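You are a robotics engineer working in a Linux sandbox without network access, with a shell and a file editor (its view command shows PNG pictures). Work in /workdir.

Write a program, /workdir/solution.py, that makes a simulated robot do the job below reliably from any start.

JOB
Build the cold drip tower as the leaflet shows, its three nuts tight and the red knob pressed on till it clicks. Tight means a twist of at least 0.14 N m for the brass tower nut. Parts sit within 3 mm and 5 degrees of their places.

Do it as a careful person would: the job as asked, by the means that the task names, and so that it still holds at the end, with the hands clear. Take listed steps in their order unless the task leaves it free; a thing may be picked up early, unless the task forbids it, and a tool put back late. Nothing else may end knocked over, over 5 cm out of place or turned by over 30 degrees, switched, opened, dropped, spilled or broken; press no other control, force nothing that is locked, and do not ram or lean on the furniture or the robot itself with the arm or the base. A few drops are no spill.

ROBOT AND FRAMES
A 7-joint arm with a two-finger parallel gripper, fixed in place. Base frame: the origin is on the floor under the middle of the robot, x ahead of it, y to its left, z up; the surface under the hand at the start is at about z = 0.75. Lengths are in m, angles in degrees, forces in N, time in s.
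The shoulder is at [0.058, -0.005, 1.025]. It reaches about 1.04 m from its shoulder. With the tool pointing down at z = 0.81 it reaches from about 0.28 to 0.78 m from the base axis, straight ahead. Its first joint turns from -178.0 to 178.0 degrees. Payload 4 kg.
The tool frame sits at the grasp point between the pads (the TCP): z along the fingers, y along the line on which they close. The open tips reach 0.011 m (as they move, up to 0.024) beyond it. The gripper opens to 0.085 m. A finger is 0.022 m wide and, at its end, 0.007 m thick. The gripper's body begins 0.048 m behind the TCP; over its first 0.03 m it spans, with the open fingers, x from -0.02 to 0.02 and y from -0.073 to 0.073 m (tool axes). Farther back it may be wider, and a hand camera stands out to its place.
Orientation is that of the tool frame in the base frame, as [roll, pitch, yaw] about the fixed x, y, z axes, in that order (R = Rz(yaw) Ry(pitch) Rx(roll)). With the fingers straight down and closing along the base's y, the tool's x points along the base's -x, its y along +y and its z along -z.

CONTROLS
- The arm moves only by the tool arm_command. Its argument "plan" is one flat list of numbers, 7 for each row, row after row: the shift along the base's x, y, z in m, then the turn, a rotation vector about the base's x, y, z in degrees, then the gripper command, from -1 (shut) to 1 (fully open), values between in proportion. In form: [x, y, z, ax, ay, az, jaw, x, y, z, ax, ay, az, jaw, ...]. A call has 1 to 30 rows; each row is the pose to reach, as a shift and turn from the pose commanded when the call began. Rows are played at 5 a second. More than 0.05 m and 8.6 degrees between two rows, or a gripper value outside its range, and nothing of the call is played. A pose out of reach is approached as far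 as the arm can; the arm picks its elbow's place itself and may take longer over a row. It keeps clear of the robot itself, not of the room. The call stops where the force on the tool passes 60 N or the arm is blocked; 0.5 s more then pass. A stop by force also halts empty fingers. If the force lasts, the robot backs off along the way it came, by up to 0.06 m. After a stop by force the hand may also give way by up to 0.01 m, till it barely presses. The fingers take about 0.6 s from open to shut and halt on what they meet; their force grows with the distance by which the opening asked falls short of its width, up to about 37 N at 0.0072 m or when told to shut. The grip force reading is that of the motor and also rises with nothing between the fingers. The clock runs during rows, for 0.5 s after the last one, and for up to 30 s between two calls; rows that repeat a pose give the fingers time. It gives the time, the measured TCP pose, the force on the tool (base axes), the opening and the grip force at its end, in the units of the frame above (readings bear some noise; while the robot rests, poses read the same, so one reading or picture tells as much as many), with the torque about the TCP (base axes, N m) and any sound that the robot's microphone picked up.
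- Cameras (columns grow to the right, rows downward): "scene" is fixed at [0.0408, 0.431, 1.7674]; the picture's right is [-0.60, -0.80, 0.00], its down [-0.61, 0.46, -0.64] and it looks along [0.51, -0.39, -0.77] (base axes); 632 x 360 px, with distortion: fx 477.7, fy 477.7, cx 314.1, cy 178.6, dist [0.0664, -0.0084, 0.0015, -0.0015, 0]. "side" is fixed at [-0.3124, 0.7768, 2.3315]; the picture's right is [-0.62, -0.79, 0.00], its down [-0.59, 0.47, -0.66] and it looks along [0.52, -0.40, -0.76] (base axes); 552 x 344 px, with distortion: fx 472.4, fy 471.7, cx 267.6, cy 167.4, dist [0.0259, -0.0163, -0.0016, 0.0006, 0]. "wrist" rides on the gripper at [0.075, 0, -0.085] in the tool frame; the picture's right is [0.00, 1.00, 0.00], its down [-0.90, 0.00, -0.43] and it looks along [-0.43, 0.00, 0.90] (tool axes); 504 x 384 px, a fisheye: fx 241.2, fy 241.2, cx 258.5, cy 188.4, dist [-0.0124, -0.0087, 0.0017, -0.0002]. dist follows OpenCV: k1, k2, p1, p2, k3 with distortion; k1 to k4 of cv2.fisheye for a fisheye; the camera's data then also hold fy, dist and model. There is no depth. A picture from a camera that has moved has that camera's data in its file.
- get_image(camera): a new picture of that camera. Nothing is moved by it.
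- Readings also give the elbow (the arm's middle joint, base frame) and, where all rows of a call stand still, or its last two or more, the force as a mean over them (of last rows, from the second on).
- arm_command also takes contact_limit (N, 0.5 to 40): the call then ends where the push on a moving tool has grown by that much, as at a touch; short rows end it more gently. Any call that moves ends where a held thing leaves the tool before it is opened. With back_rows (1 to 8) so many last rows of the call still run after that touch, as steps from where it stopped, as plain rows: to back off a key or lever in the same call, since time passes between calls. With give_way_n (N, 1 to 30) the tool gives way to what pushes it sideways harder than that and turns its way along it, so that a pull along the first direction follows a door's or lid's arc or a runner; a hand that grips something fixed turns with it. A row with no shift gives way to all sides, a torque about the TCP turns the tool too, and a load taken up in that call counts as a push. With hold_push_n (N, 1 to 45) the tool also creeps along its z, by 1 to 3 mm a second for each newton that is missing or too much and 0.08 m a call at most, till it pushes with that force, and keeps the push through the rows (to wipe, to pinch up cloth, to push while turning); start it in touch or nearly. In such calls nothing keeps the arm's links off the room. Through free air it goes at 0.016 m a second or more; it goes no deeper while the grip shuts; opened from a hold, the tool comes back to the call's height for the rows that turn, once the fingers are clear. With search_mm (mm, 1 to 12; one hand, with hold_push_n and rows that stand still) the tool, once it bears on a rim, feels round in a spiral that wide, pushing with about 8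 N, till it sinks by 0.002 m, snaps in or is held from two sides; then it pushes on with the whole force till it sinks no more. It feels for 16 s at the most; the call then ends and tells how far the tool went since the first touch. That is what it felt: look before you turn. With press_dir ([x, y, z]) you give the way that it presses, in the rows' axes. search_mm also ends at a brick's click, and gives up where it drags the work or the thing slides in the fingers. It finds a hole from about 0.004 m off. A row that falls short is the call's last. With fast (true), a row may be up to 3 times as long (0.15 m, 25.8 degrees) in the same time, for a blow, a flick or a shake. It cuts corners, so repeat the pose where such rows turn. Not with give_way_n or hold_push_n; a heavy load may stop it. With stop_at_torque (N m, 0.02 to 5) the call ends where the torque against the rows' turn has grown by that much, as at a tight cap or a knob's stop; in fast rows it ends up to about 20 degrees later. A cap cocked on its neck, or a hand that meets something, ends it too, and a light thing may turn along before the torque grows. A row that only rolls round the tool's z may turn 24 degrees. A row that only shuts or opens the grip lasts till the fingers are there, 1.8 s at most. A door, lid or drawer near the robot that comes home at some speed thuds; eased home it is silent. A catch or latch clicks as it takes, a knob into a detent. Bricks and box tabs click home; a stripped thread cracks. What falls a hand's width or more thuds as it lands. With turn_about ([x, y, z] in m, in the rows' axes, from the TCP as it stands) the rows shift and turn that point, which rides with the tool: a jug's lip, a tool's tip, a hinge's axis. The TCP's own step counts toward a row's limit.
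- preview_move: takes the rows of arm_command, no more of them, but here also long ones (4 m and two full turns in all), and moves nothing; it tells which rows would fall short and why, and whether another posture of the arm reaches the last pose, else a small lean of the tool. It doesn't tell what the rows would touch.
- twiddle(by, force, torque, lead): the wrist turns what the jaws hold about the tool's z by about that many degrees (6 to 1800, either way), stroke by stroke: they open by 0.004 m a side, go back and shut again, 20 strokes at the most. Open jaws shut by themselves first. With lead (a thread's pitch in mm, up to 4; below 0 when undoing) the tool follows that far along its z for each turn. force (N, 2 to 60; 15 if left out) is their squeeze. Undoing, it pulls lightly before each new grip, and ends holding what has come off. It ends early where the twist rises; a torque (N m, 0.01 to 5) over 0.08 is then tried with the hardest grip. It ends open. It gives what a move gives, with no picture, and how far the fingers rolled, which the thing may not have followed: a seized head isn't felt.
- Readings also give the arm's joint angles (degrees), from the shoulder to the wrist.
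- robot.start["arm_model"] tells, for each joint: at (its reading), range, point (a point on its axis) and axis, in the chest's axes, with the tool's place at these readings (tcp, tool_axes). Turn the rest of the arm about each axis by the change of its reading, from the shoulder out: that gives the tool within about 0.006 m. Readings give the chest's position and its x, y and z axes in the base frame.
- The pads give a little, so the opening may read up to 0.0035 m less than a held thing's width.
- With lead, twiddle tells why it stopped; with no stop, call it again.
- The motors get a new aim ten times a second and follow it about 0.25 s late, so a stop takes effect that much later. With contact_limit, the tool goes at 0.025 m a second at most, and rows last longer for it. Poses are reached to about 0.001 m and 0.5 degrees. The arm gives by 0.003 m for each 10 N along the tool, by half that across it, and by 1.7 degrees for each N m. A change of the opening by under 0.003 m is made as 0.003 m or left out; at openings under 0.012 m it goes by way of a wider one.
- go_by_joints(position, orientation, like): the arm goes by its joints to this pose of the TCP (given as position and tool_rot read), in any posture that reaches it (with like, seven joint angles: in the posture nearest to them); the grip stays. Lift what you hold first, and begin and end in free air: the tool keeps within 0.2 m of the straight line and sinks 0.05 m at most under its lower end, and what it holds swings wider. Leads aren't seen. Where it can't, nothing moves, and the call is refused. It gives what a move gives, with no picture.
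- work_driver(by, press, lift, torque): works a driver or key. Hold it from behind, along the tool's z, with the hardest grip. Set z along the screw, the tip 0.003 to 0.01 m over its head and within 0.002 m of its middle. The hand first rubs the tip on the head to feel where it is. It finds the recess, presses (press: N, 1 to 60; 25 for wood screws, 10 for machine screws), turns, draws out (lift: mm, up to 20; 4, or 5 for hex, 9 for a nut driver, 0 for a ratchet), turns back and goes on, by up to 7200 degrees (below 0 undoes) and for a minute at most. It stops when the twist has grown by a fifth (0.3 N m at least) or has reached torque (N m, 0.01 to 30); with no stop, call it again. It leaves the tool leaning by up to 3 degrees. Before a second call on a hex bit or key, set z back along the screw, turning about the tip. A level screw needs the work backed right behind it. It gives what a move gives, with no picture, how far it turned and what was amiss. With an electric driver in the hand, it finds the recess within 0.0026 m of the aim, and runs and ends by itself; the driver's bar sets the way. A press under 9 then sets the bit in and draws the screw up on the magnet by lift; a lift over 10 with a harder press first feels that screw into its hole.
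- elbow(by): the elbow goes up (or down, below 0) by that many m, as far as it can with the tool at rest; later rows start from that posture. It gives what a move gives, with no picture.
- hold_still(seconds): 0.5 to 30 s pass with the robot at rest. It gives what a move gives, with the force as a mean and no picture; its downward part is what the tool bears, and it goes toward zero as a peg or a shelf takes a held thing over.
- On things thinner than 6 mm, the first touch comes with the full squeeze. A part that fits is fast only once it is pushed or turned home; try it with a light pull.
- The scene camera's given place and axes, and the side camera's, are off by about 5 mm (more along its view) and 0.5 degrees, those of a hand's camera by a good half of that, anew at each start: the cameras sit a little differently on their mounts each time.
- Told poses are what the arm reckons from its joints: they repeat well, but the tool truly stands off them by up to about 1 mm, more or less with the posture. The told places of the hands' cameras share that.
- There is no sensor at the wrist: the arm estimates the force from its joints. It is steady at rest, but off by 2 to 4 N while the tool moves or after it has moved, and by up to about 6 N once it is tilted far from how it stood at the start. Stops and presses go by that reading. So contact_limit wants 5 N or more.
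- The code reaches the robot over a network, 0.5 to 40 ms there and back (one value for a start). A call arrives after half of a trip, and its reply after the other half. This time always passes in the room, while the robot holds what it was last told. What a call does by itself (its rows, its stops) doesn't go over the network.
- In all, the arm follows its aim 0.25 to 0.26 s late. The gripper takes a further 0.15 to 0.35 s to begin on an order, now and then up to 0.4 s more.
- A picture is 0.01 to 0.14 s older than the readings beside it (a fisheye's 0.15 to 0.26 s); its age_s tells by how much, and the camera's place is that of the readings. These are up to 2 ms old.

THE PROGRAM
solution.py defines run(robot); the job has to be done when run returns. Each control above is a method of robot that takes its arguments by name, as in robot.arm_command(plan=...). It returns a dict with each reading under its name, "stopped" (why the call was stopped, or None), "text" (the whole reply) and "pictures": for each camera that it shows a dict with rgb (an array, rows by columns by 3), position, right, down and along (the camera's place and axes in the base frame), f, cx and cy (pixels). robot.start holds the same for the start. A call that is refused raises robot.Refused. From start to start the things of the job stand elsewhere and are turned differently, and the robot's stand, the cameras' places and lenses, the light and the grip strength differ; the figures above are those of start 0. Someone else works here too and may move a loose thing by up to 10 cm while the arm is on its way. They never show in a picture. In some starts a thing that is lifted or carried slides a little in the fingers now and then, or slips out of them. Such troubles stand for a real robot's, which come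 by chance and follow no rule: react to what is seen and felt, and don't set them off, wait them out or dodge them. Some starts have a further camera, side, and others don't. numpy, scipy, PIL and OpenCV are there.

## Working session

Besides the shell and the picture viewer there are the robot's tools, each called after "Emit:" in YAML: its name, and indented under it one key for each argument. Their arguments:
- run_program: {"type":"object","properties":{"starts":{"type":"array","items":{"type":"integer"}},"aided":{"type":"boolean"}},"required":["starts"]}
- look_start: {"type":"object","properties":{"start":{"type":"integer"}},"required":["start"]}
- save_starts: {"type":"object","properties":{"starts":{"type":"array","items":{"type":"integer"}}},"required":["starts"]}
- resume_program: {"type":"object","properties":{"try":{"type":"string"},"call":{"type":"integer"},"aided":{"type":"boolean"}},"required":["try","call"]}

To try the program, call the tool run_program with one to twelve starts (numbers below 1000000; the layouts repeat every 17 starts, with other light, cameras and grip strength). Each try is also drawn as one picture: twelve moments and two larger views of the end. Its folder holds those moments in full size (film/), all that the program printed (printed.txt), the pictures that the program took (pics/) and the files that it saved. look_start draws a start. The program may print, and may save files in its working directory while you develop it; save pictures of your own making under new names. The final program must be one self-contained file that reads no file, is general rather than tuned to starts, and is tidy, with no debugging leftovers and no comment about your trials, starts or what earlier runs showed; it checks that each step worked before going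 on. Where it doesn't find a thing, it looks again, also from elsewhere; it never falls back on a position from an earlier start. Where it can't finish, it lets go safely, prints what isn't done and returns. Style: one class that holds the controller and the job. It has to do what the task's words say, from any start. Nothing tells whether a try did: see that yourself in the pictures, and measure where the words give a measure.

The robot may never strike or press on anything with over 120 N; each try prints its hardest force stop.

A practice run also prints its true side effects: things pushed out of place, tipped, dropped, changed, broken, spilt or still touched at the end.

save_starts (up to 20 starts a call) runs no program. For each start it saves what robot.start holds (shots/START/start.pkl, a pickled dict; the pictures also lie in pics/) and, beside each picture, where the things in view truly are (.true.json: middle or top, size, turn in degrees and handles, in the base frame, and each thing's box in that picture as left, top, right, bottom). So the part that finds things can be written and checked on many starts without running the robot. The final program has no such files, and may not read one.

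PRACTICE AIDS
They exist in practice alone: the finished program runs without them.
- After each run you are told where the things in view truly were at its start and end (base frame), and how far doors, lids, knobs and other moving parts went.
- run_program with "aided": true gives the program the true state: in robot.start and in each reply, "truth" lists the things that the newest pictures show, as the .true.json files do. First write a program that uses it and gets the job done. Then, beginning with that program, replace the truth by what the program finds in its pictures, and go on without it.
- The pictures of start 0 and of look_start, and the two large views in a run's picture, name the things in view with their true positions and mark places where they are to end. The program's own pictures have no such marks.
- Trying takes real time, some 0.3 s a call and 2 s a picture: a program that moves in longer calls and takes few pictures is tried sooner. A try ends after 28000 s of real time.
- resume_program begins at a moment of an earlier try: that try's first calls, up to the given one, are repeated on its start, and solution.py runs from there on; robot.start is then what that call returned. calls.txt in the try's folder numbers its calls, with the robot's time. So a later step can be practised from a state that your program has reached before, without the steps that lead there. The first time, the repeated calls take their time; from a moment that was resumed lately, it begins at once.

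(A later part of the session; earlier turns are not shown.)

```bash
cd /workdir && cat src/20_arm.py src/30_eye.py
```

```text
class TowerBuilder:
    """The controller of arm and camera, and the job."""

    def __init__(self, robot):
        self.robot = robot
        self.now = robot.start
        self.jaw = 1.0
        self.things, self.decoys, self.first_views = [], [], []
        self.base = self.rack = self.rods = self.held = self.dropped = self.grip = self.traced = self.line = None
        self.surveys, self.drags, self.sounds = 0, 0, ""
        self.mishaps, self.faults = (RuntimeError, robot.Refused), []
        self.bare = self.top = None
        self.room = np.float32(ARM_ROOM - span(MAP))
        self.mount = np.zeros(6)
        model, chest = self.now["arm_model"], np.array(self.now["chest axes"]).T
        self.zero = np.radians(model["at"])
        self.limits = np.radians(model["range"])
        self.pivots = np.array(model["point"]) @ chest.T + self.now["chest position"]
        self.axes = unit(np.array(model["axis"]) @ chest.T)
        self.tool_at_zero = chest @ model["tcp"] + self.now["chest position"], chest @ np.array(model["tool_axes"]).T
        self.shoulder = at_height(self.pivots[0], self.pivots[1][2])

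    # ------------------------------------------------------------------ readings and plain moves

    @property
    def p(self):
        return np.array(self.now["position"])

    @property
    def R(self):
        return Rotation.from_euler("xyz", self.now["tool_rot"], degrees=True).as_matrix()

    @property
    def q(self):
        return np.radians(self.now["joint angles"])

    @property
    def width(self):
        return float(np.clip(self.now["opening"], 0, FULL_WIDTH))

    @property
    def force(self):
        return np.array(self.now["ft_force"])

    def take(self, reply):
        """Notes the readings of a reply; what is held moves with the tool."""
        self.now = reply
        self.sounds += str(reply.get("heard", ""))
        if self.held:
            self.held.R = self.R @ self.grip.R.T
            self.held.p = self.p - self.held.R @ self.grip.p

    def play(self, rows, **options):
        """Runs rows of shift and turn with the present grip; tells whether they all ran."""
        plan = [float(v) for row in rows for v in (*row, self.jaw)]
        self.take(self.robot.arm_command(plan=plan, **options))
        why = self.now["stopped"] or ""
        if "passed its limit" in why or "left the tool" in why:
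            raise RuntimeError(why)
        return not why and "out of reach" not in self.now["text"]

    def shift(self, by, twist=(0, 0, 0), step=0.03, **options):
        """Moves the tool in a straight line; tells whether it got there."""
        whole = np.concatenate([by, twist])
        count = int(max(1, np.ceil(np.linalg.norm(by) / step), np.ceil(np.linalg.norm(twist) / 6)))
        for done in range(0, count, 30):
            if not self.play([whole * (i + 1) / count for i in range(min(30, count - done))], **options):
                return False
        return True

    def move(self, p, R=None, **options):
        return self.shift(p - self.p, np.zeros(3) if R is None else turn_between(self.R, R), **options)

    def set_jaws(self, width):
        self.jaw = float(np.clip(2 * width / FULL_WIDTH - 1, -1, 1))
        self.play([np.zeros(6)] * 2)

    def rest(self):
        self.take(self.robot.hold_still(seconds=0.5))

    # ------------------------------------------------------------------ kinematics and clearance

    def forward(self, q):
        """TCP, tool axes, joint points and joint axes for a stack of postures."""
        R, t = np.tile(np.eye(3), (len(q), 1, 1)), np.zeros((len(q), 3))
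        points, axes = [], []
        for pivot, axis, angle in zip(self.pivots, self.axes, (q - self.zero).T):
            points.append(R @ pivot + t)
            axes.append(R @ axis)
            cross = np.cross(np.eye(3), axis)
            R = R @ (np.eye(3) + np.sin(angle)[:, None, None] * cross + (1 - np.cos(angle))[:, None, None] * (cross @ cross))
            t = points[-1] - R @ pivot
        return R @ self.tool_at_zero[0] + t, R @ self.tool_at_zero[1], np.stack(points, 1), np.stack(axes, 1)

    def elbow_up(self, p, R):
        """Rough postures for a stack of poses, with the arm in one upright plane."""
        upper, fore = np.linalg.norm(self.pivots[[3, 5]] - self.pivots[[1, 3]], axis=1)
        wrist = p - HAND_LENGTH * R[:, :, 2] - self.shoulder
        far = np.clip(np.linalg.norm(wrist, axis=1), 0.2, upper + fore - 0.002)
        q = np.zeros((len(p), 7))
        q[:, 0] = np.arctan2(wrist[:, 1], wrist[:, 0])
        q[:, 1] = np.arctan2(span(wrist), wrist[:, 2]) - np.arccos((upper ** 2 + far ** 2 - fore ** 2) / (2 * upper * far))
        q[:, 3] = np.arccos((far ** 2 - upper ** 2 - fore ** 2) / (2 * upper * fore))
        rest = Rotation.from_euler("ZY", np.c_[q[:, 0], q[:, 1] + q[:, 3]]).inv().as_matrix() @ (R * [-1, -1, 1])
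        q[:, 4] = -np.arctan(rest[:, 1, 2] / (rest[:, 0, 2] + 1e-9))
        q[:, 5] = np.arctan2(rest[:, 0, 2] * np.cos(q[:, 4]) - rest[:, 1, 2] * np.sin(q[:, 4]), rest[:, 2, 2])
        rest = Rotation.from_euler("ZY", np.c_[-q[:, 4], q[:, 5]]).inv().as_matrix() @ rest
        q[:, 6] = -np.arctan2(rest[:, 1, 0], rest[:, 0, 0])
        flipped = wrap(q * [1, 1, 1, 1, 1, -1, 1] + [0, 0, 0, 0, np.pi, 0, np.pi], 2 * np.pi)
        nearer = np.linalg.norm(flipped - self.q, axis=1) < np.linalg.norm(q - self.q, axis=1)
        fits = np.all(np.abs(flipped[:, [4, 6]]) < np.radians([135, 155]), 1)
        return np.where((fits & (nearer | (np.abs(q[:, 6]) > np.radians(165))))[:, None], flipped, q)

    @staticmethod
    def jacobian(tcp, points, axes):
        return np.concatenate([np.cross(axes, tcp[:, None] - points), 0.3 * axes], 2)

    def agility(self, q):
        """How far a stack of postures is from those in which the tool cannot go every way."""
        tcp, _, points, axes = self.forward(q)
        return np.linalg.svd(self.jacobian(tcp, points, axes), compute_uv=False)[:, -1]

    def inverse(self, p, R, q=None):
        """Postures for a stack of poses, followed up from q if given, and which of them are usable."""
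        q = self.elbow_up(p, R) if q is None else q
        for _ in range(8):
            tcp, axes_now, points, axes = self.forward(q)
            error = np.hstack([p - tcp, 0.3 * np.radians(turn_between(axes_now, R))])
            J = self.jacobian(tcp, points, axes)
            step = (J @ np.linalg.solve(np.swapaxes(J, 1, 2) @ J + 1e-4 * np.eye(6), error[..., None]))[..., 0]
            q = q + step * np.minimum(1, 0.3 / (np.abs(step).max(1, keepdims=True) + 1e-9))
        spare = np.degrees(np.minimum(q - self.limits[:, 0], self.limits[:, 1] - q))
        usable = (np.linalg.norm(error, axis=1) < 0.5 * MM) & np.all(spare > [5, 5, 5, 4, 6, 3, 6], 1)
        return q, usable & (q[:, 3] > np.radians(14)) & (span(points[:, 5] - self.shoulder) > 0.2)

    def columns(self, skip=()):
        """Everything that stands about, as upright cylinders (x, y, radius, top)."""
        standing = [thing for thing in self.things if not any(thing is other for other in (*skip, self.held))]
        return np.vstack([np.zeros((0, 4))] + [columns_of(thing) for thing in standing])

    def clearance(self, q, spheres, columns, landing=False):
        """Least distance from spheres in the tool frame, and from the forearm, to the surroundings.

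        For the end of a way straight down (landing), what stays wholly under the hand does not count."""
        tcp, R, joints, _ = self.forward(q)
        forearm = joints[:, [3]] + np.linspace(0, 1, 8)[:, None] * (joints[:, [5]] - joints[:, [3]])
        centres = np.float32(np.concatenate([tcp[:, None] + spheres[:, :3] @ np.swapaxes(R, 1, 2), forearm], 1))
        radii = np.float32(np.concatenate([spheres[:, 3], np.full(8, 0.055)]))
        lowest = (centres[..., 2] - radii).min(1)
        gap = np.where(landing & (lowest > TABLE + LEAST_GAP), 1, lowest - TABLE)
        gap = np.minimum(gap, (lookup(self.room, cell_of(centres)) - radii).min(1))
        for x, y, radius, top in np.float32(columns):
            near = (lowest < top + (0.5 * MM if landing else 0.05)) & (span(tcp - (x, y, 0)) < 0.45)
            out = np.hypot(centres[near, :, 0] - x, centres[near, :, 1] - y) - radius
            over = centres[near, :, 2] - top
            apart = np.where((out > 0) & (over > 0), np.hypot(out, over), np.maximum(out, over))
            gap[near] = np.minimum(gap[near], (apart - radii).min(1))
        return gap

    def load_shape(self):
        """The hand as it is, with what it holds."""
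        spheres = hand_shape(self.width)
        if self.held:
            load = spheres_of(self.held.kind)
            load[:, :3] = (load[:, :3] - self.grip.p) @ self.grip.R
            spheres = np.vstack([spheres, load])
        return spheres

    def climb(self, q, height, sidestep=np.zeros(3)):
        """Postures that lead from q straight up to this height, drawn in only as far as the reach asks."""
        p, R = (v[0] for v in self.forward(q[None])[:2])
        route = [q]
        for z in np.linspace(p[2], height, int(np.ceil((height - p[2]) / 0.04)) + 1)[1:] if height > p[2] else ():
            wrist = at_height(p, z) + sidestep * min((z - p[2]) / 0.1, 1) - HAND_LENGTH * R[:, 2] - self.shoulder
            distance = np.clip(span(wrist), 0.23, np.sqrt(max(0.725 ** 2 - wrist[2] ** 2, 0.08)))
            goal = self.shoulder + at_height(wrist * distance / span(wrist), wrist[2]) + HAND_LENGTH * R[:, 2]
            route.append(self.within_limits(self.inverse(goal[None], R[None], route[-1][None])[0][0]))
        return route

    def within_limits(self, q):
        return np.clip(q, self.limits[:, 0] + 0.03, self.limits[:, 1] - 0.03)

    @staticmethod
    def filled_in(route, pitch):
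        legs = [np.linspace(a, b, int(np.abs(b - a).max() / pitch) + 2)[1:] for a, b in zip(route, route[1:])]
        return np.vstack([route[0], *legs])

    def route_margin(self, route, spheres, columns):
        """By how much a route of postures keeps more distance than is wanted, at its worst place."""
        path = self.filled_in(route, 0.04)
        gap, tcp = self.clearance(path, spheres, columns), self.forward(path)[0]
        from_ends = [min(0.6 * gap[end], gap[end] - MM) + 0.04 * np.abs(path - path[end]).max(1) for end in (0, -1)]
        wanted = np.minimum(0.025, np.minimum(*from_ends))
        agility = self.agility(path)
        stiff = agility.min() - min(LEAST_AGILITY, *agility[[0, -1]]) * 0.7
        return min((gap - wanted).min(), span(tcp - self.shoulder).min() - 0.2, 0.3 * stiff)

    def routes(self, goal):
        """Routes to a posture, the plainest first: over the top, then also with sidesteps or the arm drawn in."""
        chance = np.random.default_rng(0)
        for attempt, (first, second) in itertools.product(range(16), ROUTE_HEIGHTS):
            sidesteps = chance.normal(0, 0.07, (2, 3)) * [1, 1, 0] * (attempt % 4 > 1)
            up, down = self.climb(self.q, first, sidesteps[0]), self.climb(goal, second, sidesteps[1])
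            drawn_in = (up[-1] + down[-1]) / 2 + chance.normal([0, -0.2, 0, 0.4, 0, 0, 0], [0.4, 0.3, 0, 0.3, 0, 0, 0])
            yield up + [self.within_limits(drawn_in)] * (attempt % 2) + down[::-1]

    def travel(self, goal):
        """Goes to a posture, over or round whatever stands in the way."""
        spheres, columns, best = self.load_shape(), self.columns(), (-1, None)
        for route in self.routes(goal):
            best = max(best, (self.route_margin(route, spheres, columns), route), key=lambda entry: entry[0])
            if best[0] >= 0:
                break
        if best[0] < -0.012:
            raise RuntimeError("there is no free way for the arm")
        self.follow(best[1], spheres, columns)

    def follow(self, route, spheres, columns):
        """Takes the tool along a route; where the arm has room, its elbow is brought back to the route too."""
        path = self.filled_in(route, 0.01)
        tcp, R = self.forward(path)[:2]
        pace = np.maximum(np.linalg.norm(np.diff(tcp, axis=0), axis=1) / 0.035,
                          np.linalg.norm(turn_between(R[:-1], R[1:]), axis=1) / 6)
        rows = np.append(np.flatnonzero(np.diff(np.cumsum(pace) // 1)), len(path) - 1)
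        for part in np.array_split(rows, len(rows) // 18 + 1):
            self.play(np.hstack([tcp[part] - self.p, turn_between(self.R, R[part])]))
            if self.now["stopped"]:
                raise RuntimeError("the arm was stopped on its way: %s" % self.now["stopped"])
            wanted = path[part[-1]]
            elbows = self.forward(np.array([self.q, wanted]))[2][:, 3]
            astray = np.linalg.norm(self.p - tcp[part[-1]]) > 0.01 or np.linalg.norm(turn_between(self.R, R[part[-1]])) > 4
            if astray or np.linalg.norm(elbows[0] - elbows[1]) > 0.09:
                has_room = self.clearance(np.linspace(self.q, wanted, 12), spheres, columns).min() > 0.02
                if not (has_room and self.go_by_joints(wanted)) and astray:
                    raise RuntimeError("the arm could not follow its way")

    def go_by_joints(self, q):
        tcp, R = (v[0] for v in self.forward(q[None])[:2])
        try:
            self.take(self.robot.go_by_joints(
                position=tcp.tolist(), orientation=Rotation.from_matrix(R).as_euler("xyz", degrees=True).tolist(),
                like=np.degrees(q).tolist()))
        except self.robot.Refused:
            return False
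        return True

    # ------------------------------------------------------------------ seeing

    def look(self):
        """A wrist picture with its camera; its mask is 0 on the hand, 1 on its load and 2 elsewhere."""
        self.rest()
        picture = self.robot.get_image(camera="wrist")["pictures"]["wrist"]
        axes = Rotation.from_matrix(np.array([picture[key] for key in ("right", "down", "along")]).T).as_matrix()
        view = remounted(Record(
            image=cv2.GaussianBlur(np.asarray(picture["rgb"], np.float32), (0, 0), 0.6), R=axes,
            eye=np.array(picture["position"]), f=np.array([picture["f"], picture["fy"]]),
            centre=np.array([picture["cx"], picture["cy"]]), dist=list(picture["dist"])), self.mount)
        view.mask = np.zeros(view.image.shape[:2], np.uint8)
        cv2.circle(view.mask, view.centre.astype(int).tolist(), int(1.02 * view.f[0]), 2, -1)
        for value, spheres in ((1, self.load_shape()), (0, hand_shape(self.width))):
            rays = spheres[:, :3] @ self.R.T + self.p - view.eye
            ahead = rays @ view.R[:, 2] > 0.02
            sizes = spheres[:, 3] / np.linalg.norm(rays, axis=1) * view.f[0] + 3
            for pixel, size in zip(project(view, view.eye + rays)[ahead], sizes[ahead]):
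                cv2.circle(view.mask, pixel.round().astype(int).tolist(), int(size), value, -1)
        view.mask[:3] = 0
        view.field = edge_field(view.image, view.mask > 0)
        return view

    def in_sight(self, view, points, pixels, group):
        """Which points of a group are hidden neither by the hand nor by anything opaque."""
        if group[0] is self.held:
            return lookup(view.mask, pixels[None], cv2.INTER_NEAREST)[0] > 0
        columns = self.columns([thing for thing in self.things if thing.kind.glass or slant_of(thing) > 0.05])
        rays, offsets = (view.eye - points)[:, None], columns[:, :2] - points[:, None, :2]
        below_top = np.minimum((columns[:, 3] - 2.5 * MM - points[:, 2:]) / np.maximum(rays[..., 2], MM), 1)
        nearest = np.minimum(np.maximum((offsets * rays[..., :2]).sum(2) / (span(rays) ** 2 + 1e-9), 0), below_top)
        hidden = (below_top > 0) & (span(offsets - nearest[..., None] * rays[..., :2]) < columns[:, 2] - 1.5 * MM)
        return (lookup(view.mask, pixels[None], cv2.INTER_NEAREST)[0] == 2) & ~hidden.any(1)

    def outline_of(self, group):
        return turned(self.traced, self.held.R) if group[0] is self.held else joint_outline(group)

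    def agreement(self, group, views, motions=np.zeros((1, 6))):
        """How well the group's outline, after each motion, runs along edges in the views: 1 at best."""
        outline, total, count = self.outline_of(group), np.zeros(len(motions)), np.zeros(len(motions))
        for view in views:
            points, pixels, _, facing = trace(view, outline, group[0].p[None], np.eye(3)[None])
            seen = facing[0] & self.in_sight(view, points[0], pixels[0], group) | (np.abs(motions[:, 3:]).max() > 30)
            for batch in np.array_split(np.arange(len(motions)), len(motions) // 100 + 1) if seen.any() else ():
                poses = group[0].p + motions[batch, :3], turn(motions[batch, 3:])
                _, pixels, normals, facing = trace(view, outline[seen], *poses)
                facing &= lookup(view.mask, pixels, cv2.INTER_NEAREST) > (group[0] is not self.held)
                (cos, sin), (u, v) = np.moveaxis(lookup(view.field, pixels), 2, 0), np.moveaxis(normals, 2, 0)
                total[batch] += (facing * (cos * (u * u - v * v) + sin * 2 * u * v)).sum(1)
                count[batch] += facing.sum(1)
        return total / (count + 6)

    def search(self, group, views, *ranges):
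        """Moves the group to the best place on a grid; each range is a largest motion and a number of steps."""
        shares = np.array(list(itertools.product(*[np.arange(-steps, steps + 1) / steps for _, steps in ranges])))
        motions = shares @ np.array([motion for motion, _ in ranges])
        merit = self.agreement(group, views, motions) - 0.02 * np.linalg.norm(shares, axis=1)
        displace(group, motions[merit.argmax()])

    def fit(self, groups, views, freedom, reaches=(2.5, 1.5, 1.25), calibrate=False):
        """Moves each group till its outline lies on the edges in the views; can also move the camera's mount.

        The rows of freedom are the motions that a group may have, each as large as is likely."""
        n, trials = len(freedom), np.vstack([np.zeros(6), freedom / 100])
        moved = np.zeros(n * len(groups) + 6)
        for reach in reaches:
            slopes, gaps, weights = [np.zeros((0, len(moved)))], [[]], [[]]
            for (i, group), view in itertools.product(enumerate(groups), views):
                poses = group[0].p + trials[:, :3], turn(trials[:, 3:])
                points, pixels, normals, facing = trace(view, self.outline_of(group), *poses)
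                seen = facing[0] & self.in_sight(view, points[0], pixels[0], group)
                if not seen.any():
                    continue
                points, pixels, normals = points[0, seen], pixels[:, seen], normals[0, seen]
                slope = np.zeros((len(points), len(moved)))
                slope[:, n * i:n * i + n] = 100 * ((pixels[1:] - pixels[0]) * normals).sum(2).T
                for k, change in enumerate(MOUNT_DOUBT / 100 if calibrate else ()):
                    slope[:, k - 6] = 100 * ((project(remounted(view, change), points) - pixels[0]) * normals).sum(1)
                gap, weight = nearest_edges(view, pixels[0], normals, reach)
                slopes.append(slope), gaps.append(gap), weights.append(weight)
            J, gap, weight, step = np.vstack(slopes), np.hstack(gaps), np.hstack(weights), 0 * moved
            for _ in range(6):
                trusted = J.T * weight / (1 + ((gap - J @ step) / (0.3 * reach)) ** 2)
                step = np.linalg.solve(trusted @ J + np.eye(len(moved)), trusted @ gap - moved)
            moved += step
            for i, group in enumerate(groups):
                displace(group, step[n * i:n * i + n] @ freedom)
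            if calibrate:
                self.mount = self.mount + step[-6:] @ MOUNT_DOUBT
                views[:] = [remounted(view, step[-6:] @ MOUNT_DOUBT) for view in views]

    def from_above(self, views, z):
        """Each view redrawn on the map at this height: the map's window, the picture, and where it is valid."""
        for view in views:
            column, row = ((view.eye - MAP[0, 0])[:2] / CELL).astype(int)
            half = int(1.35 * (view.eye[2] - z) / CELL)
            window = np.s_[max(row - half, 0):row + half, max(column - half, 0):column + half]
            pixels = project(view, MAP[window] + UP * z)
            mask = cv2.erode(lookup(view.mask, pixels, cv2.INTER_NEAREST), np.ones((3, 3)))
            slant = span(MAP[window] - view.eye) / (view.eye[2] - z)
            yield window, lookup(view.image, pixels), np.float32((mask == 2) * np.clip(1.4 - slant, 0, 1))

    def edges_at(self, views, z):
        """The edges that the views would show on the map if all lay at this height."""
        sums = np.zeros((*MAP.shape[:2], 3), np.float32)
        for window, image, weight in self.from_above(views, z):
            sums[window] += np.dstack([edge_field(image, weight > 0) * weight[..., None], weight])
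        return sums[..., :2] / (sums[..., 2:] + 0.3)

    def ring_map(self, kind, views, levels, foot):
        """For each cell of the map, how well the kind's circles would run along edges if it stood there this high."""
        maps = []
        for radius, height in kind.rings:
            step = round((foot + height) / (3 * MM))
            if step not in levels:
                levels[step] = self.edges_at(views, step * 3 * MM)
            maps.append(match_figure(levels[step], span(PATCH) - radius, bearing(PATCH)))
        return np.mean(maps, 0)

    def peaks(self, likely, count, apart):
        """The cells at which a map is highest, each some way off the others."""
        for _ in range(count):
            cell = np.unravel_index(likely.argmax(), likely.shape)
            self.paint(likely, [(*MAP[cell][:2], 0, 0)], apart, -1)
            yield cell

    def tint(self, thing, views):
        """Brightness, redness and yellowness of a thing's face, as logarithms against the table round it."""
        face = thing.p + thing.kind.face[:, :3] @ thing.R.T
        around = at_height(thing.p, TABLE) + (thing.kind.radius + 0.012) * level(np.arange(0, 360, 10))
        tints = []
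        for view in views:
            shades = []
            for points in (face, around):
                pixels = project(view, points)
                seen = self.in_sight(view, points, pixels, [thing])
                if seen.mean() > 0.5:
                    shades.append(np.median(np.log(lookup(view.image, pixels[None])[0, seen] + 12) @ OPPONENTS, 0))
            if len(shades) == 2 and span(thing.p - view.eye) < view.eye[2] - TABLE:
                tints.append(shades[0] - shades[1])
        without_glare = sorted(tints, key=lambda tint: tint[0])[:len(tints) // 2 + 1]
        return np.median(without_glare, 0) if tints else np.zeros(3)

    def map_table(self, views):
        """Finds the bare table by its colour, and from it the top's extent and the room that the arm has."""
        layers = [(window, np.log(cv2.blur(image, (3, 3)) + 12) @ np.float32([[-1, 1], [2, -1], [-1, 0]]), weight)
                  for window, image, weight in self.from_above(views, TABLE)]
        near_base = span(MAP - self.base.p) < 0.25
        usual = np.median(np.vstack([hues[near_base[window] & (weight > 0.3)] for window, hues, weight in layers]), 0)
        votes = np.zeros(MAP.shape[:2])
        for window, hues, weight in layers:
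            green, red = np.moveaxis(hues - usual, 2, 0)
            votes[window] += weight * np.where((green > -0.1) & (red < 0.22), 1, -0.6)
        self.bare = cv2.medianBlur(np.uint8(votes > 0), 5)
        self.paint(self.bare, self.columns(), 0.012)
        outlines, _ = cv2.findContours(cv2.morphologyEx(self.bare, cv2.MORPH_OPEN, np.ones((7, 7))), cv2.RETR_EXTERNAL,
                                       cv2.CHAIN_APPROX_SIMPLE)
        top = cv2.drawContours(0 * self.bare, [max(outlines, key=cv2.contourArea)], 0, 1, -1)
        self.top = cv2.morphologyEx(top, cv2.MORPH_CLOSE, cv2.getStructuringElement(cv2.MORPH_ELLIPSE, (61, 61)))
        ways, distances = level(np.arange(0, 360, 0.25)), np.arange(0.2, 1.3, CELL)
        on_top = lookup(self.top, cell_of(self.shoulder + ways[:, None] * distances[:, None]), cv2.INTER_NEAREST) > 0
        beyond = np.maximum.accumulate(on_top, 1) & ~on_top & (distances > ARM_ROOM)
        ends = np.where(beyond.any(1), distances[beyond.argmax(1)], ARM_ROOM)
        room = cv2.fillPoly(0 * top, [cell_of(self.shoulder + ways * ends[:, None]).round().astype(np.int32)], 1)
        self.room = cv2.distanceTransform(room, cv2.DIST_L2, 5) * CELL

    @staticmethod
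    def paint(cells, columns, margin, value=1):
        for x, y, radius, _ in columns:
            cv2.circle(cells, cell_of(np.array([x, y])).round().astype(int).tolist(), int((radius + margin) / CELL), value, -1)

    def merit(self, thing, views):
        """How much a thing looks like its kind, by its edges and its tint; lying, it may be lighter or darker."""
        kind, merit = thing.kind, self.agreement([thing], views)[0] - self.distrust(thing)
        if kind.tint is not None:
            off = np.abs(self.tint(thing, views) - kind.tint) - kind.tint_spread - np.array([0.5, 0.05, 0.05]) * lies(thing)
            merit -= 1.5 * np.maximum(off, 0).sum()
        return merit

    @staticmethod
    def nearest(views, spot, count=8):
        return sorted(views, key=lambda view: span(view.eye - spot))[:count]

    def fitted(self, part, spot, views):
        """A part of this kind, fitted to the nearest views of a spot on the table."""
        thing = Record(kind=part, p=at_height(spot, part.stands_at), R=np.eye(3), placed=False)
        near = self.nearest(views, spot)
        if part.three_armed:
            self.search([thing], near, ([0, 0, 0, 0, 0, 60], 60))
        self.fit([[thing]], near, ON_TABLE)
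        thing.merit = self.merit(thing, near)
        return thing

    def distrust(self, thing):
        """What counts against a find at a place where the hand has come for such a part in vain."""
        return 0.15 * sum(decoy.kind is thing.kind and span(decoy.p - thing.p) < 0.015 for decoy in self.decoys)

    def find(self, parts, views, levels, where):
        """Adds as many parts of these kinds as are missing and show, from the places where their rings stand out."""
        found = []
        for part in filter(self.missing, parts):
            likely = self.ring_map(part, views, levels, part.stands_at) * where
            self.paint(likely, self.columns(), 0.7 * part.solids[0, 2], -1)
            cells = self.peaks(likely, part.count + 3 + len(parts), max(part.radius, 0.02))
            found += [self.fitted(part, MAP[cell], views) for cell in cells]
        for thing in sorted(found, key=lambda thing: -thing.merit):
            columns = self.columns()
            apart = np.all(span(columns[:, :2] - thing.p[:2]) > columns[:, 2] + 0.5 * thing.kind.solids[0, 2])
            if apart and thing.merit > thing.kind.least_merit and self.missing(thing.kind):
                self.things.append(thing)

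    def align(self, group, views, reach=5 * MM):
        """Fits a group that stands within this reach of where it was; tells how well it fits."""
        steps = 5 if reach <= 5 * MM else int(reach / 1.5 / MM)
        ranges = [([reach, 0, 0, 0, 0, 0], steps), ([0, reach, 0, 0, 0, 0], steps)]
        self.search(group, views, *ranges, *[([0, 0, 0, 0, 0, 0.6 * reach / MM], steps // 2)] * group[0].kind.three_armed)
        self.fit([group], views, ON_TABLE)
        return self.agreement(group, views)[0]

    def note_grip(self):
        self.grip = Record(p=(self.p - self.held.p) @ self.held.R, R=self.held.R.T @ self.R, cost=0)

    def trace_load(self, view):
        """Notes the edges of the part that has just been gripped, exactly where they show."""
        part = self.held
        outline = joint_outline([part])
        points, pixels, normals, facing = (v[0] for v in trace(view, outline, part.p[None], np.eye(3)[None]))
        gap, weight = nearest_edges(view, pixels, normals, 1.5)
        side = 0.1 * MM * unit(np.cross(outline[:, 3:6], points - view.eye))
        points = points + side * (gap / ((project(view, points + side) - pixels) * normals).sum(1))[:, None]
        clear = facing & (weight > 0.3) & self.in_sight(view, points, pixels, [part])
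        self.traced = np.hstack([(points - part.p) @ part.R, outline[:, 3:6] @ part.R, 0 * outline[:, 6:]])[clear]

    def find_in_hand(self, view):
        """Measures how the held part sits in the fingers, where it may have slid or turned."""
        part, (x, y, z) = self.held, self.R.T
        pads = self.p + z * (tip_reach(self.width) - part.kind.grip_depth / 2)

        def swing(axis, degrees):
            return np.r_[np.cross(axis * np.radians(degrees), part.p - pads), axis * degrees]

        across, down = np.r_[np.cross(y, part.R[:, 2]) * MM, 0, 0, 0], np.r_[-part.R[:, 2] * MM, 0, 0, 0]
        slips = np.array(list(itertools.product(np.arange(-1, 13, 0.5), range(-8, 9) if part.kind.three_armed else [0])))
        motions = np.vstack([slips @ [down, swing(UP, 1)], np.outer(np.arange(-2.5, 2.6, 0.25), across)])
        merit = self.agreement([part], [view], motions)
        if merit.max() > merit[:len(slips)][np.abs(slips).max(1) <= 1].max() + 0.065:
            displace([part], motions[merit.argmax()])
        freedom = [0.3 * across, 0.5 * down, np.r_[0.2 * MM * y, 0, 0, 0], swing(y, 0.5)]
        freedom += [swing(UP, 1), swing(x, 0.3)] * part.kind.three_armed
        self.fit([[part]], [view], np.array(freedom))
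        self.note_grip()
```

```bash
cd /workdir && cat src/35_survey.py src/36_fallen.py
```

```text
    # ------------------------------------------------------------------ finding the parts

    def loose(self, part):
        return [thing for thing in self.things if thing.kind is part and not thing.placed]

    def tower(self):
        return [thing for thing in self.things if thing.placed]

    def tour(self, poses):
        """Views from those of these poses (place, heading, lean) that the arm can take, higher up if need be."""
        views = []
        for p, heading, lean in poses:
            q, usable = self.inverse(p + np.outer([0, 0.05, 0.1, 0.15], UP), aim(np.full(4, heading), lean))
            usable &= self.clearance(q, self.load_shape(), self.columns()) > 0.03
            if usable.any():
                self.travel(q[usable.argmax()])
                views.append(self.look())
        return views

    def arc(self, distance, headings, lean):
        return self.tour([(at_height(self.shoulder + distance * level(heading), 1.08), heading, lean) for heading in headings])

    def missing(self, part):
        return part.count - sum(thing.kind is part for thing in self.things)

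    def find_tower(self, views):
        """Finds the base, near its last place or anywhere else; whatever has been built on it goes with it."""
        others, tower, self.things = self.things, self.tower(), []
        self.find([BASE], views, {}, 1)
        found, self.things = self.things, others
        if not tower:
            if not found:
                raise RuntimeError("the base is not to be seen")
            self.things = tower = found
            self.base, self.base.placed = found[0], True
        best = -1, None, None
        for guess in [Record(**vars(self.base)), *found]:
            self.put_tower(guess.p, guess.R)
            near = self.nearest(views, guess.p, 3)
            best = max(best, (self.align(tower, near, 10 * MM), self.base.p, self.base.R), key=lambda entry: entry[0])
        self.put_tower(*best[1:])
        if best[0] < LEAST_MERIT / 2:
            raise RuntimeError("the tower is not to be seen")

    def put_tower(self, p, R):
        displace(self.tower(), np.r_[p - self.base.p, 0, 0, wrap(bearing(R[:, 0]) - bearing(self.base.R[:, 0]), 120)])

    def views_of_tower(self):
        heading = bearing(self.base.p - self.shoulder)
        over = at_height(self.base.p - 0.12 * level(heading), self.tower_top() + 0.07)
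        return self.tour([(over + side * level(heading + 90), heading, 10) for side in (-0.1, 0, 0.1)])

    def views_round(self, spot):
        """Close views of a spot from three sides; one that is far off is looked at from aslant."""
        ahead = bearing(spot - self.shoulder)
        views = self.tour([(at_height(spot, 0.91), ahead + side, 0) for side in (-110, 0, 110)])
        aslant = [(at_height(spot - 0.1 * level(ahead + side), 0.89), ahead + side, 35) for side in (-45, 45, 0)]
        return views + self.tour(aslant[:(0, 2, 2, 3)[3 - len(views)]])

    def find_rack(self, views):
        """Finds the rack by its six pillars, and by the needle at one of its ends."""
        spots = np.array([thing.p for thing in self.loose(PILLAR)])
        if len(spots) < PILLAR.count or span(spots - spots.mean(0)).max() > 0.065:
            raise RuntimeError("the rack is not to be seen")
        middle = spots.mean(0)
        ends = middle + np.outer([NEEDLE_SPOT, -NEEDLE_SPOT], np.linalg.svd(spots - middle)[2][0])
        needle = max((self.fitted(NEEDLE, end, views) for end in ends), key=lambda thing: thing.merit)
        self.rack = Record(kind=RACK, p=at_height(middle, TABLE), R=turn(UP * bearing(needle.p - middle)), placed=False)

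    def holder(self):
        return self.rack.p + NEEDLE_SPOT * self.rack.R[:, 0]

    def survey(self):
        """Looks over the whole table, from other places each time, and finds all that is not in the tower yet."""
        offset, lean = (0, 12, -10, 6, -14)[self.surveys % 5], (25, 15, 30)[self.surveys % 3]
        self.surveys += 1
        self.set_jaws(FULL_WIDTH)
        views, levels, fresh = self.arc(0.37, np.arange(-105, 76, 30) + offset, lean), {}, not self.first_views
        self.find_tower(views)
        self.fit([self.tower()], views, ON_TABLE, (6, 4, 3, 2, 1.5), calibrate=fresh)
        self.map_table(views)
        views += self.arc(0.51, bearing(self.base.p - self.shoulder) + np.arange(60, -61, -20) + offset, lean)
        self.things = self.tower()
        self.fit([self.tower()], views, ON_TABLE, (6, 4, 3, 2, 1.5), calibrate=fresh)
        self.map_table(views)
        self.find([PILLAR], views, levels, span(MAP - self.rack.p) < 0.08 if self.rack else self.top)
        if not self.rack:
            self.find_rack(views)
            views += self.views_round(self.rack.p)
        if self.missing(NEEDLE):
            needle = self.fitted(NEEDLE, self.holder(), views)
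            self.things += [needle] * bool(needle.merit > NEEDLE.least_merit)
        self.things.append(self.rack)
        for parts in LOOKALIKES:
            self.find(parts, views, levels, self.top)
        apart = [[thing] for thing in self.things if not thing.placed and thing is not self.rack]
        self.fit([self.tower(), *apart], views, ON_TABLE, (3, 2, 1.5, 1.25), calibrate=fresh)
        self.map_table(views)
        self.first_views = self.first_views or views
        if self.dropped and self.missing(self.dropped.kind):
            self.find_fallen(views, levels)

    def resting_guesses(self, part, views, levels, near):
        """Likely poses for a part that has fallen on the table, the rack or the base, standing or lying."""
        yaws = np.arange(0, 180, 5.0)
        for floor in FLOORS:
            for cell in self.peaks(self.ring_map(part, views, levels, floor) * near, 2, 0.02) if len(part.rings) else ():
                thing = Record(kind=part, p=at_height(MAP[cell], floor), R=np.eye(3), placed=False)
                if part.three_armed:
                    self.search([thing], self.nearest(views, thing.p), ([0, 0, 0, 0, 0, 60], 30))
                yield thing
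            if part.flanks:
                z = floor + part.width / 2
                new_edges = self.edges_at(views, z) - self.edges_at(self.first_views, z)
                maps = np.dstack([match_figure(new_edges, *lying_figure(part, yaw)) for yaw in yaws])
                for cell, end in itertools.product(self.peaks(maps.max(2) * near, 4, 0.025), (0, 180)):
                    R = lying(yaws[maps[cell].argmax()] + end)
                    yield Record(kind=part, p=at_height(MAP[cell], z) - R[:, 2] * part.height / 2, R=R, placed=False)

    def settle(self, thing, views, doubt):
        """Fits a thing that may rest at any height and slant, by ever finer trials of chance about its middle.

        It counts against the fit if it could not rest so, or runs along edges that were there from the first."""
        chance = np.random.default_rng(0)
        if lies(thing):
            along, across = thing.R[:, 2] * thing.kind.height / 4, np.cross(UP, thing.R[:, 2]) * 8 * MM
            self.search([thing], views, (np.r_[along, 0, 0, 0], 10), (np.r_[across, 0, 0, 0], 6))
        for scale in np.geomspace(doubt, 0.3, 6):
            motions = np.vstack([np.zeros(6), chance.normal(0, scale, (200, 6)) @ ANY_WAY])
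            motions[:, :3] -= np.cross(np.radians(motions[:, 3:]), middle_of(thing) - thing.p)
            displace([thing], motions[self.agreement([thing], views, motions).argmax()])
        self.fit([[thing]], views, ANY_WAY)
        if slant_of(thing) < 0.06:
            thing.R = squared(thing.R, np.eye(3))
        sunk = max(TABLE - lowest_of(spheres_of(thing.kind), thing.p, thing.R), 0)
        thing.merit = self.merit(thing, views) - 60 * max(sunk - 2 * MM, 0)
        if 0.45 < slant_of(thing) < 0.85:
            thing.merit -= 0.2
        if lies(thing) or span(thing.p - self.dropped.home.p) > 0.04:
            thing.merit -= 1.5 * max(self.agreement([thing], self.nearest(self.first_views, thing.p))[0] - 0.2, 0)
        thing.p = thing.p + UP * sunk

    def find_fallen(self, views, levels):
        """Finds the part that was dropped and no longer stands as it did; the likeliest places get a close look."""
        near = self.top * (span(MAP - self.dropped.p) < FALL_RANGE)
        self.paint(near, self.columns([self.base, self.rack]), 0, 0)
        guesses = list(self.resting_guesses(self.dropped.kind, views, levels, near))
        for guess in guesses:
            self.settle(guess, self.nearest(views, guess.p), 3)
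        for _ in range(3):
            if not guesses or max(guess.merit for guess in guesses) < LEAST_MERIT:
                return
            spot = middle_of(max(guesses, key=lambda guess: guess.merit))
            alike = [guess for guess in guesses if span(middle_of(guess) - spot) < 0.025]
            guesses = [guess for guess in guesses if span(middle_of(guess) - spot) >= 0.025]
            close = self.views_round(spot)
            for guess in alike:
                self.settle(guess, close or self.nearest(views, spot), 2)
            best = max(alike, key=lambda guess: guess.merit)
            if best.merit > max(best.kind.least_merit, 0.4):
                self.dropped.p, self.dropped.R = best.p, best.R
                self.things.append(self.dropped)
                return
```

```bash
cd /workdir && cat src/40_plan.py
```

```text
    # ------------------------------------------------------------------ choosing grips and places

    def tower_top(self):
        return max(columns_of(thing)[:, 3].max() for thing in self.tower())

    def seat_of(self, task):
        """Where the task's part is to end as the tower stands now, and how high over that it clears the tower."""
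        support = max((thing for thing in self.tower() if thing.kind is task.on), key=lambda thing: thing.p[2])
        p = support.p if task.rod is None else self.base.p + self.base.R @ self.rods[task.rod]
        return Record(p=at_height(p, task.seat), R=self.base.R, entry=task.entry, rise=self.tower_top() + 0.012 - task.seat,
                      support=support, around=[support] if task.kind is FILTER else [])

    @staticmethod
    def spot_for(part, p, R):
        """A place for a part on the table or in the rack, like those of seat_of."""
        peg = 0.028 if part.stands_at > TABLE and p[2] > TABLE + 5 * MM and R[2, 2] > 0.99 else 0
        return Record(p=p, R=R, entry=p[2] + peg, support=None, around=[],
                      rise=0.055 if peg else part.height - part.grip_height + 0.04)

    def stations(self, part, place, grips, spare, columns, watched=False):
        """For each grip, the best turn of the hand about a part at this place, for a way straight down to it.

        For a part that is watched, nothing should stand between it and the camera."""
        turns = place.R @ turn(np.outer(part.turns, UP))
        p = np.vstack([place.p + turns @ grip.p for grip in grips])
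        R = np.vstack([turns @ grip.R for grip in grips])
        low, usable = self.inverse(p, R)
        high, agility = low, self.agility(low)
        for height in np.linspace(0, place.rise, int(place.rise / 0.06) + 2)[1:]:
            high, good = self.inverse(p + UP * height, R, high)
            usable, agility = usable & good, np.minimum(agility, self.agility(high))
        gap = np.where(usable & (agility > 0.7 * LEAST_AGILITY), 0.012, -1.0)
        for width in (min(part.width + spare, FULL_WIDTH), part.width):
            free = gap > -0.005
            if free.any():
                gap[free] = np.minimum(gap[free], self.clearance(low[free], hand_shape(width), columns, True))
        merit, free, liked = gap.copy(), gap > LEAST_GAP, 0
        if watched and free.any():
            blind = self.clearance(low[free], SIGHT_LINE, columns) < 0
            merit[free] -= 0.8 * blind * (gap[free] - LEAST_GAP)
            liked = (0, 0, 45, -45)[self.surveys % 4]
        sideways = np.abs(wrap(bearing(R[:, :, 1]) + 90 - bearing(p - self.shoulder) - liked))
        merit -= 0.02 * MM * sideways + 0.2 * np.maximum(1.6 * LEAST_AGILITY - agility, 0)
        best = merit.reshape(len(grips), -1).argmax(1) + len(turns) * np.arange(len(grips))
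        return [Record(p=p[i], R=R[i], q=high[i], rise=place.rise, gap=gap[i], merit=merit[i], grip=grip)
                for i, grip in zip(best, grips)]

    def choose(self, things, grips, goal):
        """The thing and the hand's station over it that leave most room both there and at the goal, or None."""
        part, choices = things[0].kind, []
        ends = self.stations(part, goal, grips, PLACE_SPARE, self.columns(goal.around + things * (len(things) == 1)))
        ends = [end for end in ends if end.gap > LEAST_GAP]
        for thing in things if ends else ():
            starts = self.stations(part, self.spot_for(part, thing.p, thing.R), [end.grip for end in ends], PICK_SPARE,
                                   self.columns([thing]), watched=True)
            choices += [(min(start.merit, end.merit) + 0.2 * (start.merit + end.merit) - end.grip.cost, thing, start)
                        for start, end in zip(starts, ends) if start.gap > LEAST_GAP]
        return max(choices, key=lambda choice: choice[0])[1:] if choices else None

    def choose_to_stand(self, thing, spot):
        """As choose, for a part to be stood on a spot; one that lies is taken from the side, a pillar by either end."""
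        if not lies(thing):
            return self.choose([thing], grips_for(thing.kind, (0, 15, 30, 45)), spot)
        choice = self.choose([thing], grips_from_side(thing.kind), spot)
        if choice or thing.kind not in (PILLAR, NUT):
            return choice
        thing.p, thing.R = thing.p + thing.R[:, 2] * thing.kind.height, thing.R * [1, -1, -1]
        return self.choose([thing], grips_from_side(thing.kind), spot)

    def space(self, columns):
        """For each cell of the map, how far the table is bare around it."""
        bare = self.bare & self.top
        self.paint(bare, columns, 0, 0)
        return cv2.distanceTransform(bare, cv2.DIST_L2, 5) * CELL

    def free_spot(self, thing, keep_clear):
        """A place for a part where the table is bare and the hand has room all round; for the needle, its holder."""
        if thing.kind is NEEDLE:
            return self.spot_for(NEEDLE, at_height(self.holder(), NEEDLE.stands_at), np.eye(3))
        columns = self.columns([thing])
        columns[:, 2] += 0.25 * (columns[:, 3] - TABLE)
        merit = np.minimum(self.space([*columns, *keep_clear]) - thing.kind.radius, 0.06)
        merit -= 0.4 * np.maximum(np.abs(span(MAP - self.shoulder) - 0.5) - 0.08, 0) + 0.01 * span(MAP - thing.p)
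        spot = MAP[np.unravel_index(merit.argmax(), merit.shape)]
        swing = bearing(spot - self.shoulder) - bearing(thing.p - self.shoulder)
        return self.spot_for(thing.kind, at_height(spot, TABLE), turn(UP * (bearing(thing.R[:, 0]) + swing)))

    def way_left(self, space):
        """For each cell of the map, how far the base would have to go from there to stand near enough."""
        free = np.uint8(space > BASE.radius + 0.02)
        reached, left = free * (span(MAP - self.shoulder) < BASE_DISTANCE), np.zeros(free.shape, np.float32)
        for _ in range(40):
            left += 5 * CELL * (1 - reached)
            reached = cv2.dilate(reached, cv2.getStructuringElement(cv2.MORPH_ELLIPSE, (11, 11))) & free
        return left

    def hauls(self):
        """Straight drags by one of its rods that bring the base nearer, the best first."""
        space, found = self.space(columns_of(self.rack)), []
        left, lengths = self.way_left(space), np.arange(0.02, 0.25, 0.005)
        for rod, veer in itertools.product(bearing(self.base.R[:, 0]) + THIRDS, range(-60, 61, 10)):
            path = self.base.p + np.outer(lengths, level(rod + veer))
            width = BASE.radius + 0.008 + 0.3 * lengths * abs(np.sin(np.radians(veer)))
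            blocked = np.maximum.accumulate(lookup(space, cell_of(path)[None])[0] < width)
            cost = lengths + 5 * lookup(left, cell_of(path)[None])[0] + 2 * blocked
            lane = np.c_[path[:, :2], width, 0 * width][:cost.argmin() + 1]
            in_way = [thing for thing in self.things if thing.kind in ON_THE_TABLE and any(
                np.any(span(lane - column) < lane[:, 2] + column[2]) for column in columns_of(thing))]
            if cost.min() < 2:
                found.append(Record(rod=self.base.p + ROD_CIRCLE * level(rod), shift=path[cost.argmin()] - self.base.p,
                                    in_way=in_way, lane=lane + [0, 0, 0.04, 0],
                                    cost=cost.min() + 0.05 * len(in_way) + 0.5 * MM * abs(veer)))
        return sorted(found, key=lambda haul: haul.cost)

    def station_for_haul(self, haul):
        """Where to grip the rod so that the hand is free all the way, while the base swings in behind it."""
        others, own = self.columns([self.base, *haul.in_way]), columns_of(self.base)
        own = own[span(own - [*haul.rod[:2], 0, 0]) > MM]
        columns = [others - [*haul.shift[:2] * share, 0, 0] for share in np.linspace(0, 1, 6)]
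        for angle in np.linspace(0, wrap(bearing(haul.shift) - bearing(haul.rod - self.base.p)), 4):
            columns.append(np.c_[(own[:, :2] - haul.rod[:2]) @ turn(UP * angle)[:2, :2].T + haul.rod[:2], own[:, 2:]])
        grips, R = grips_for(ROD, (60, 68, 55)), turn(UP * bearing(haul.shift))
        starts = self.stations(ROD, Record(p=haul.rod, R=R, rise=0.23), grips, ROD_SPARE, np.vstack(columns))
        ends = self.stations(ROD, Record(p=haul.rod + haul.shift, R=R, rise=0.23), grips, ROD_SPARE, [])
        for start, end in zip(starts, ends):
            start.gap, start.merit = min(start.gap, end.gap), min(start.merit, end.merit)
        return max(starts, key=lambda station: station.merit - station.grip.cost)
```

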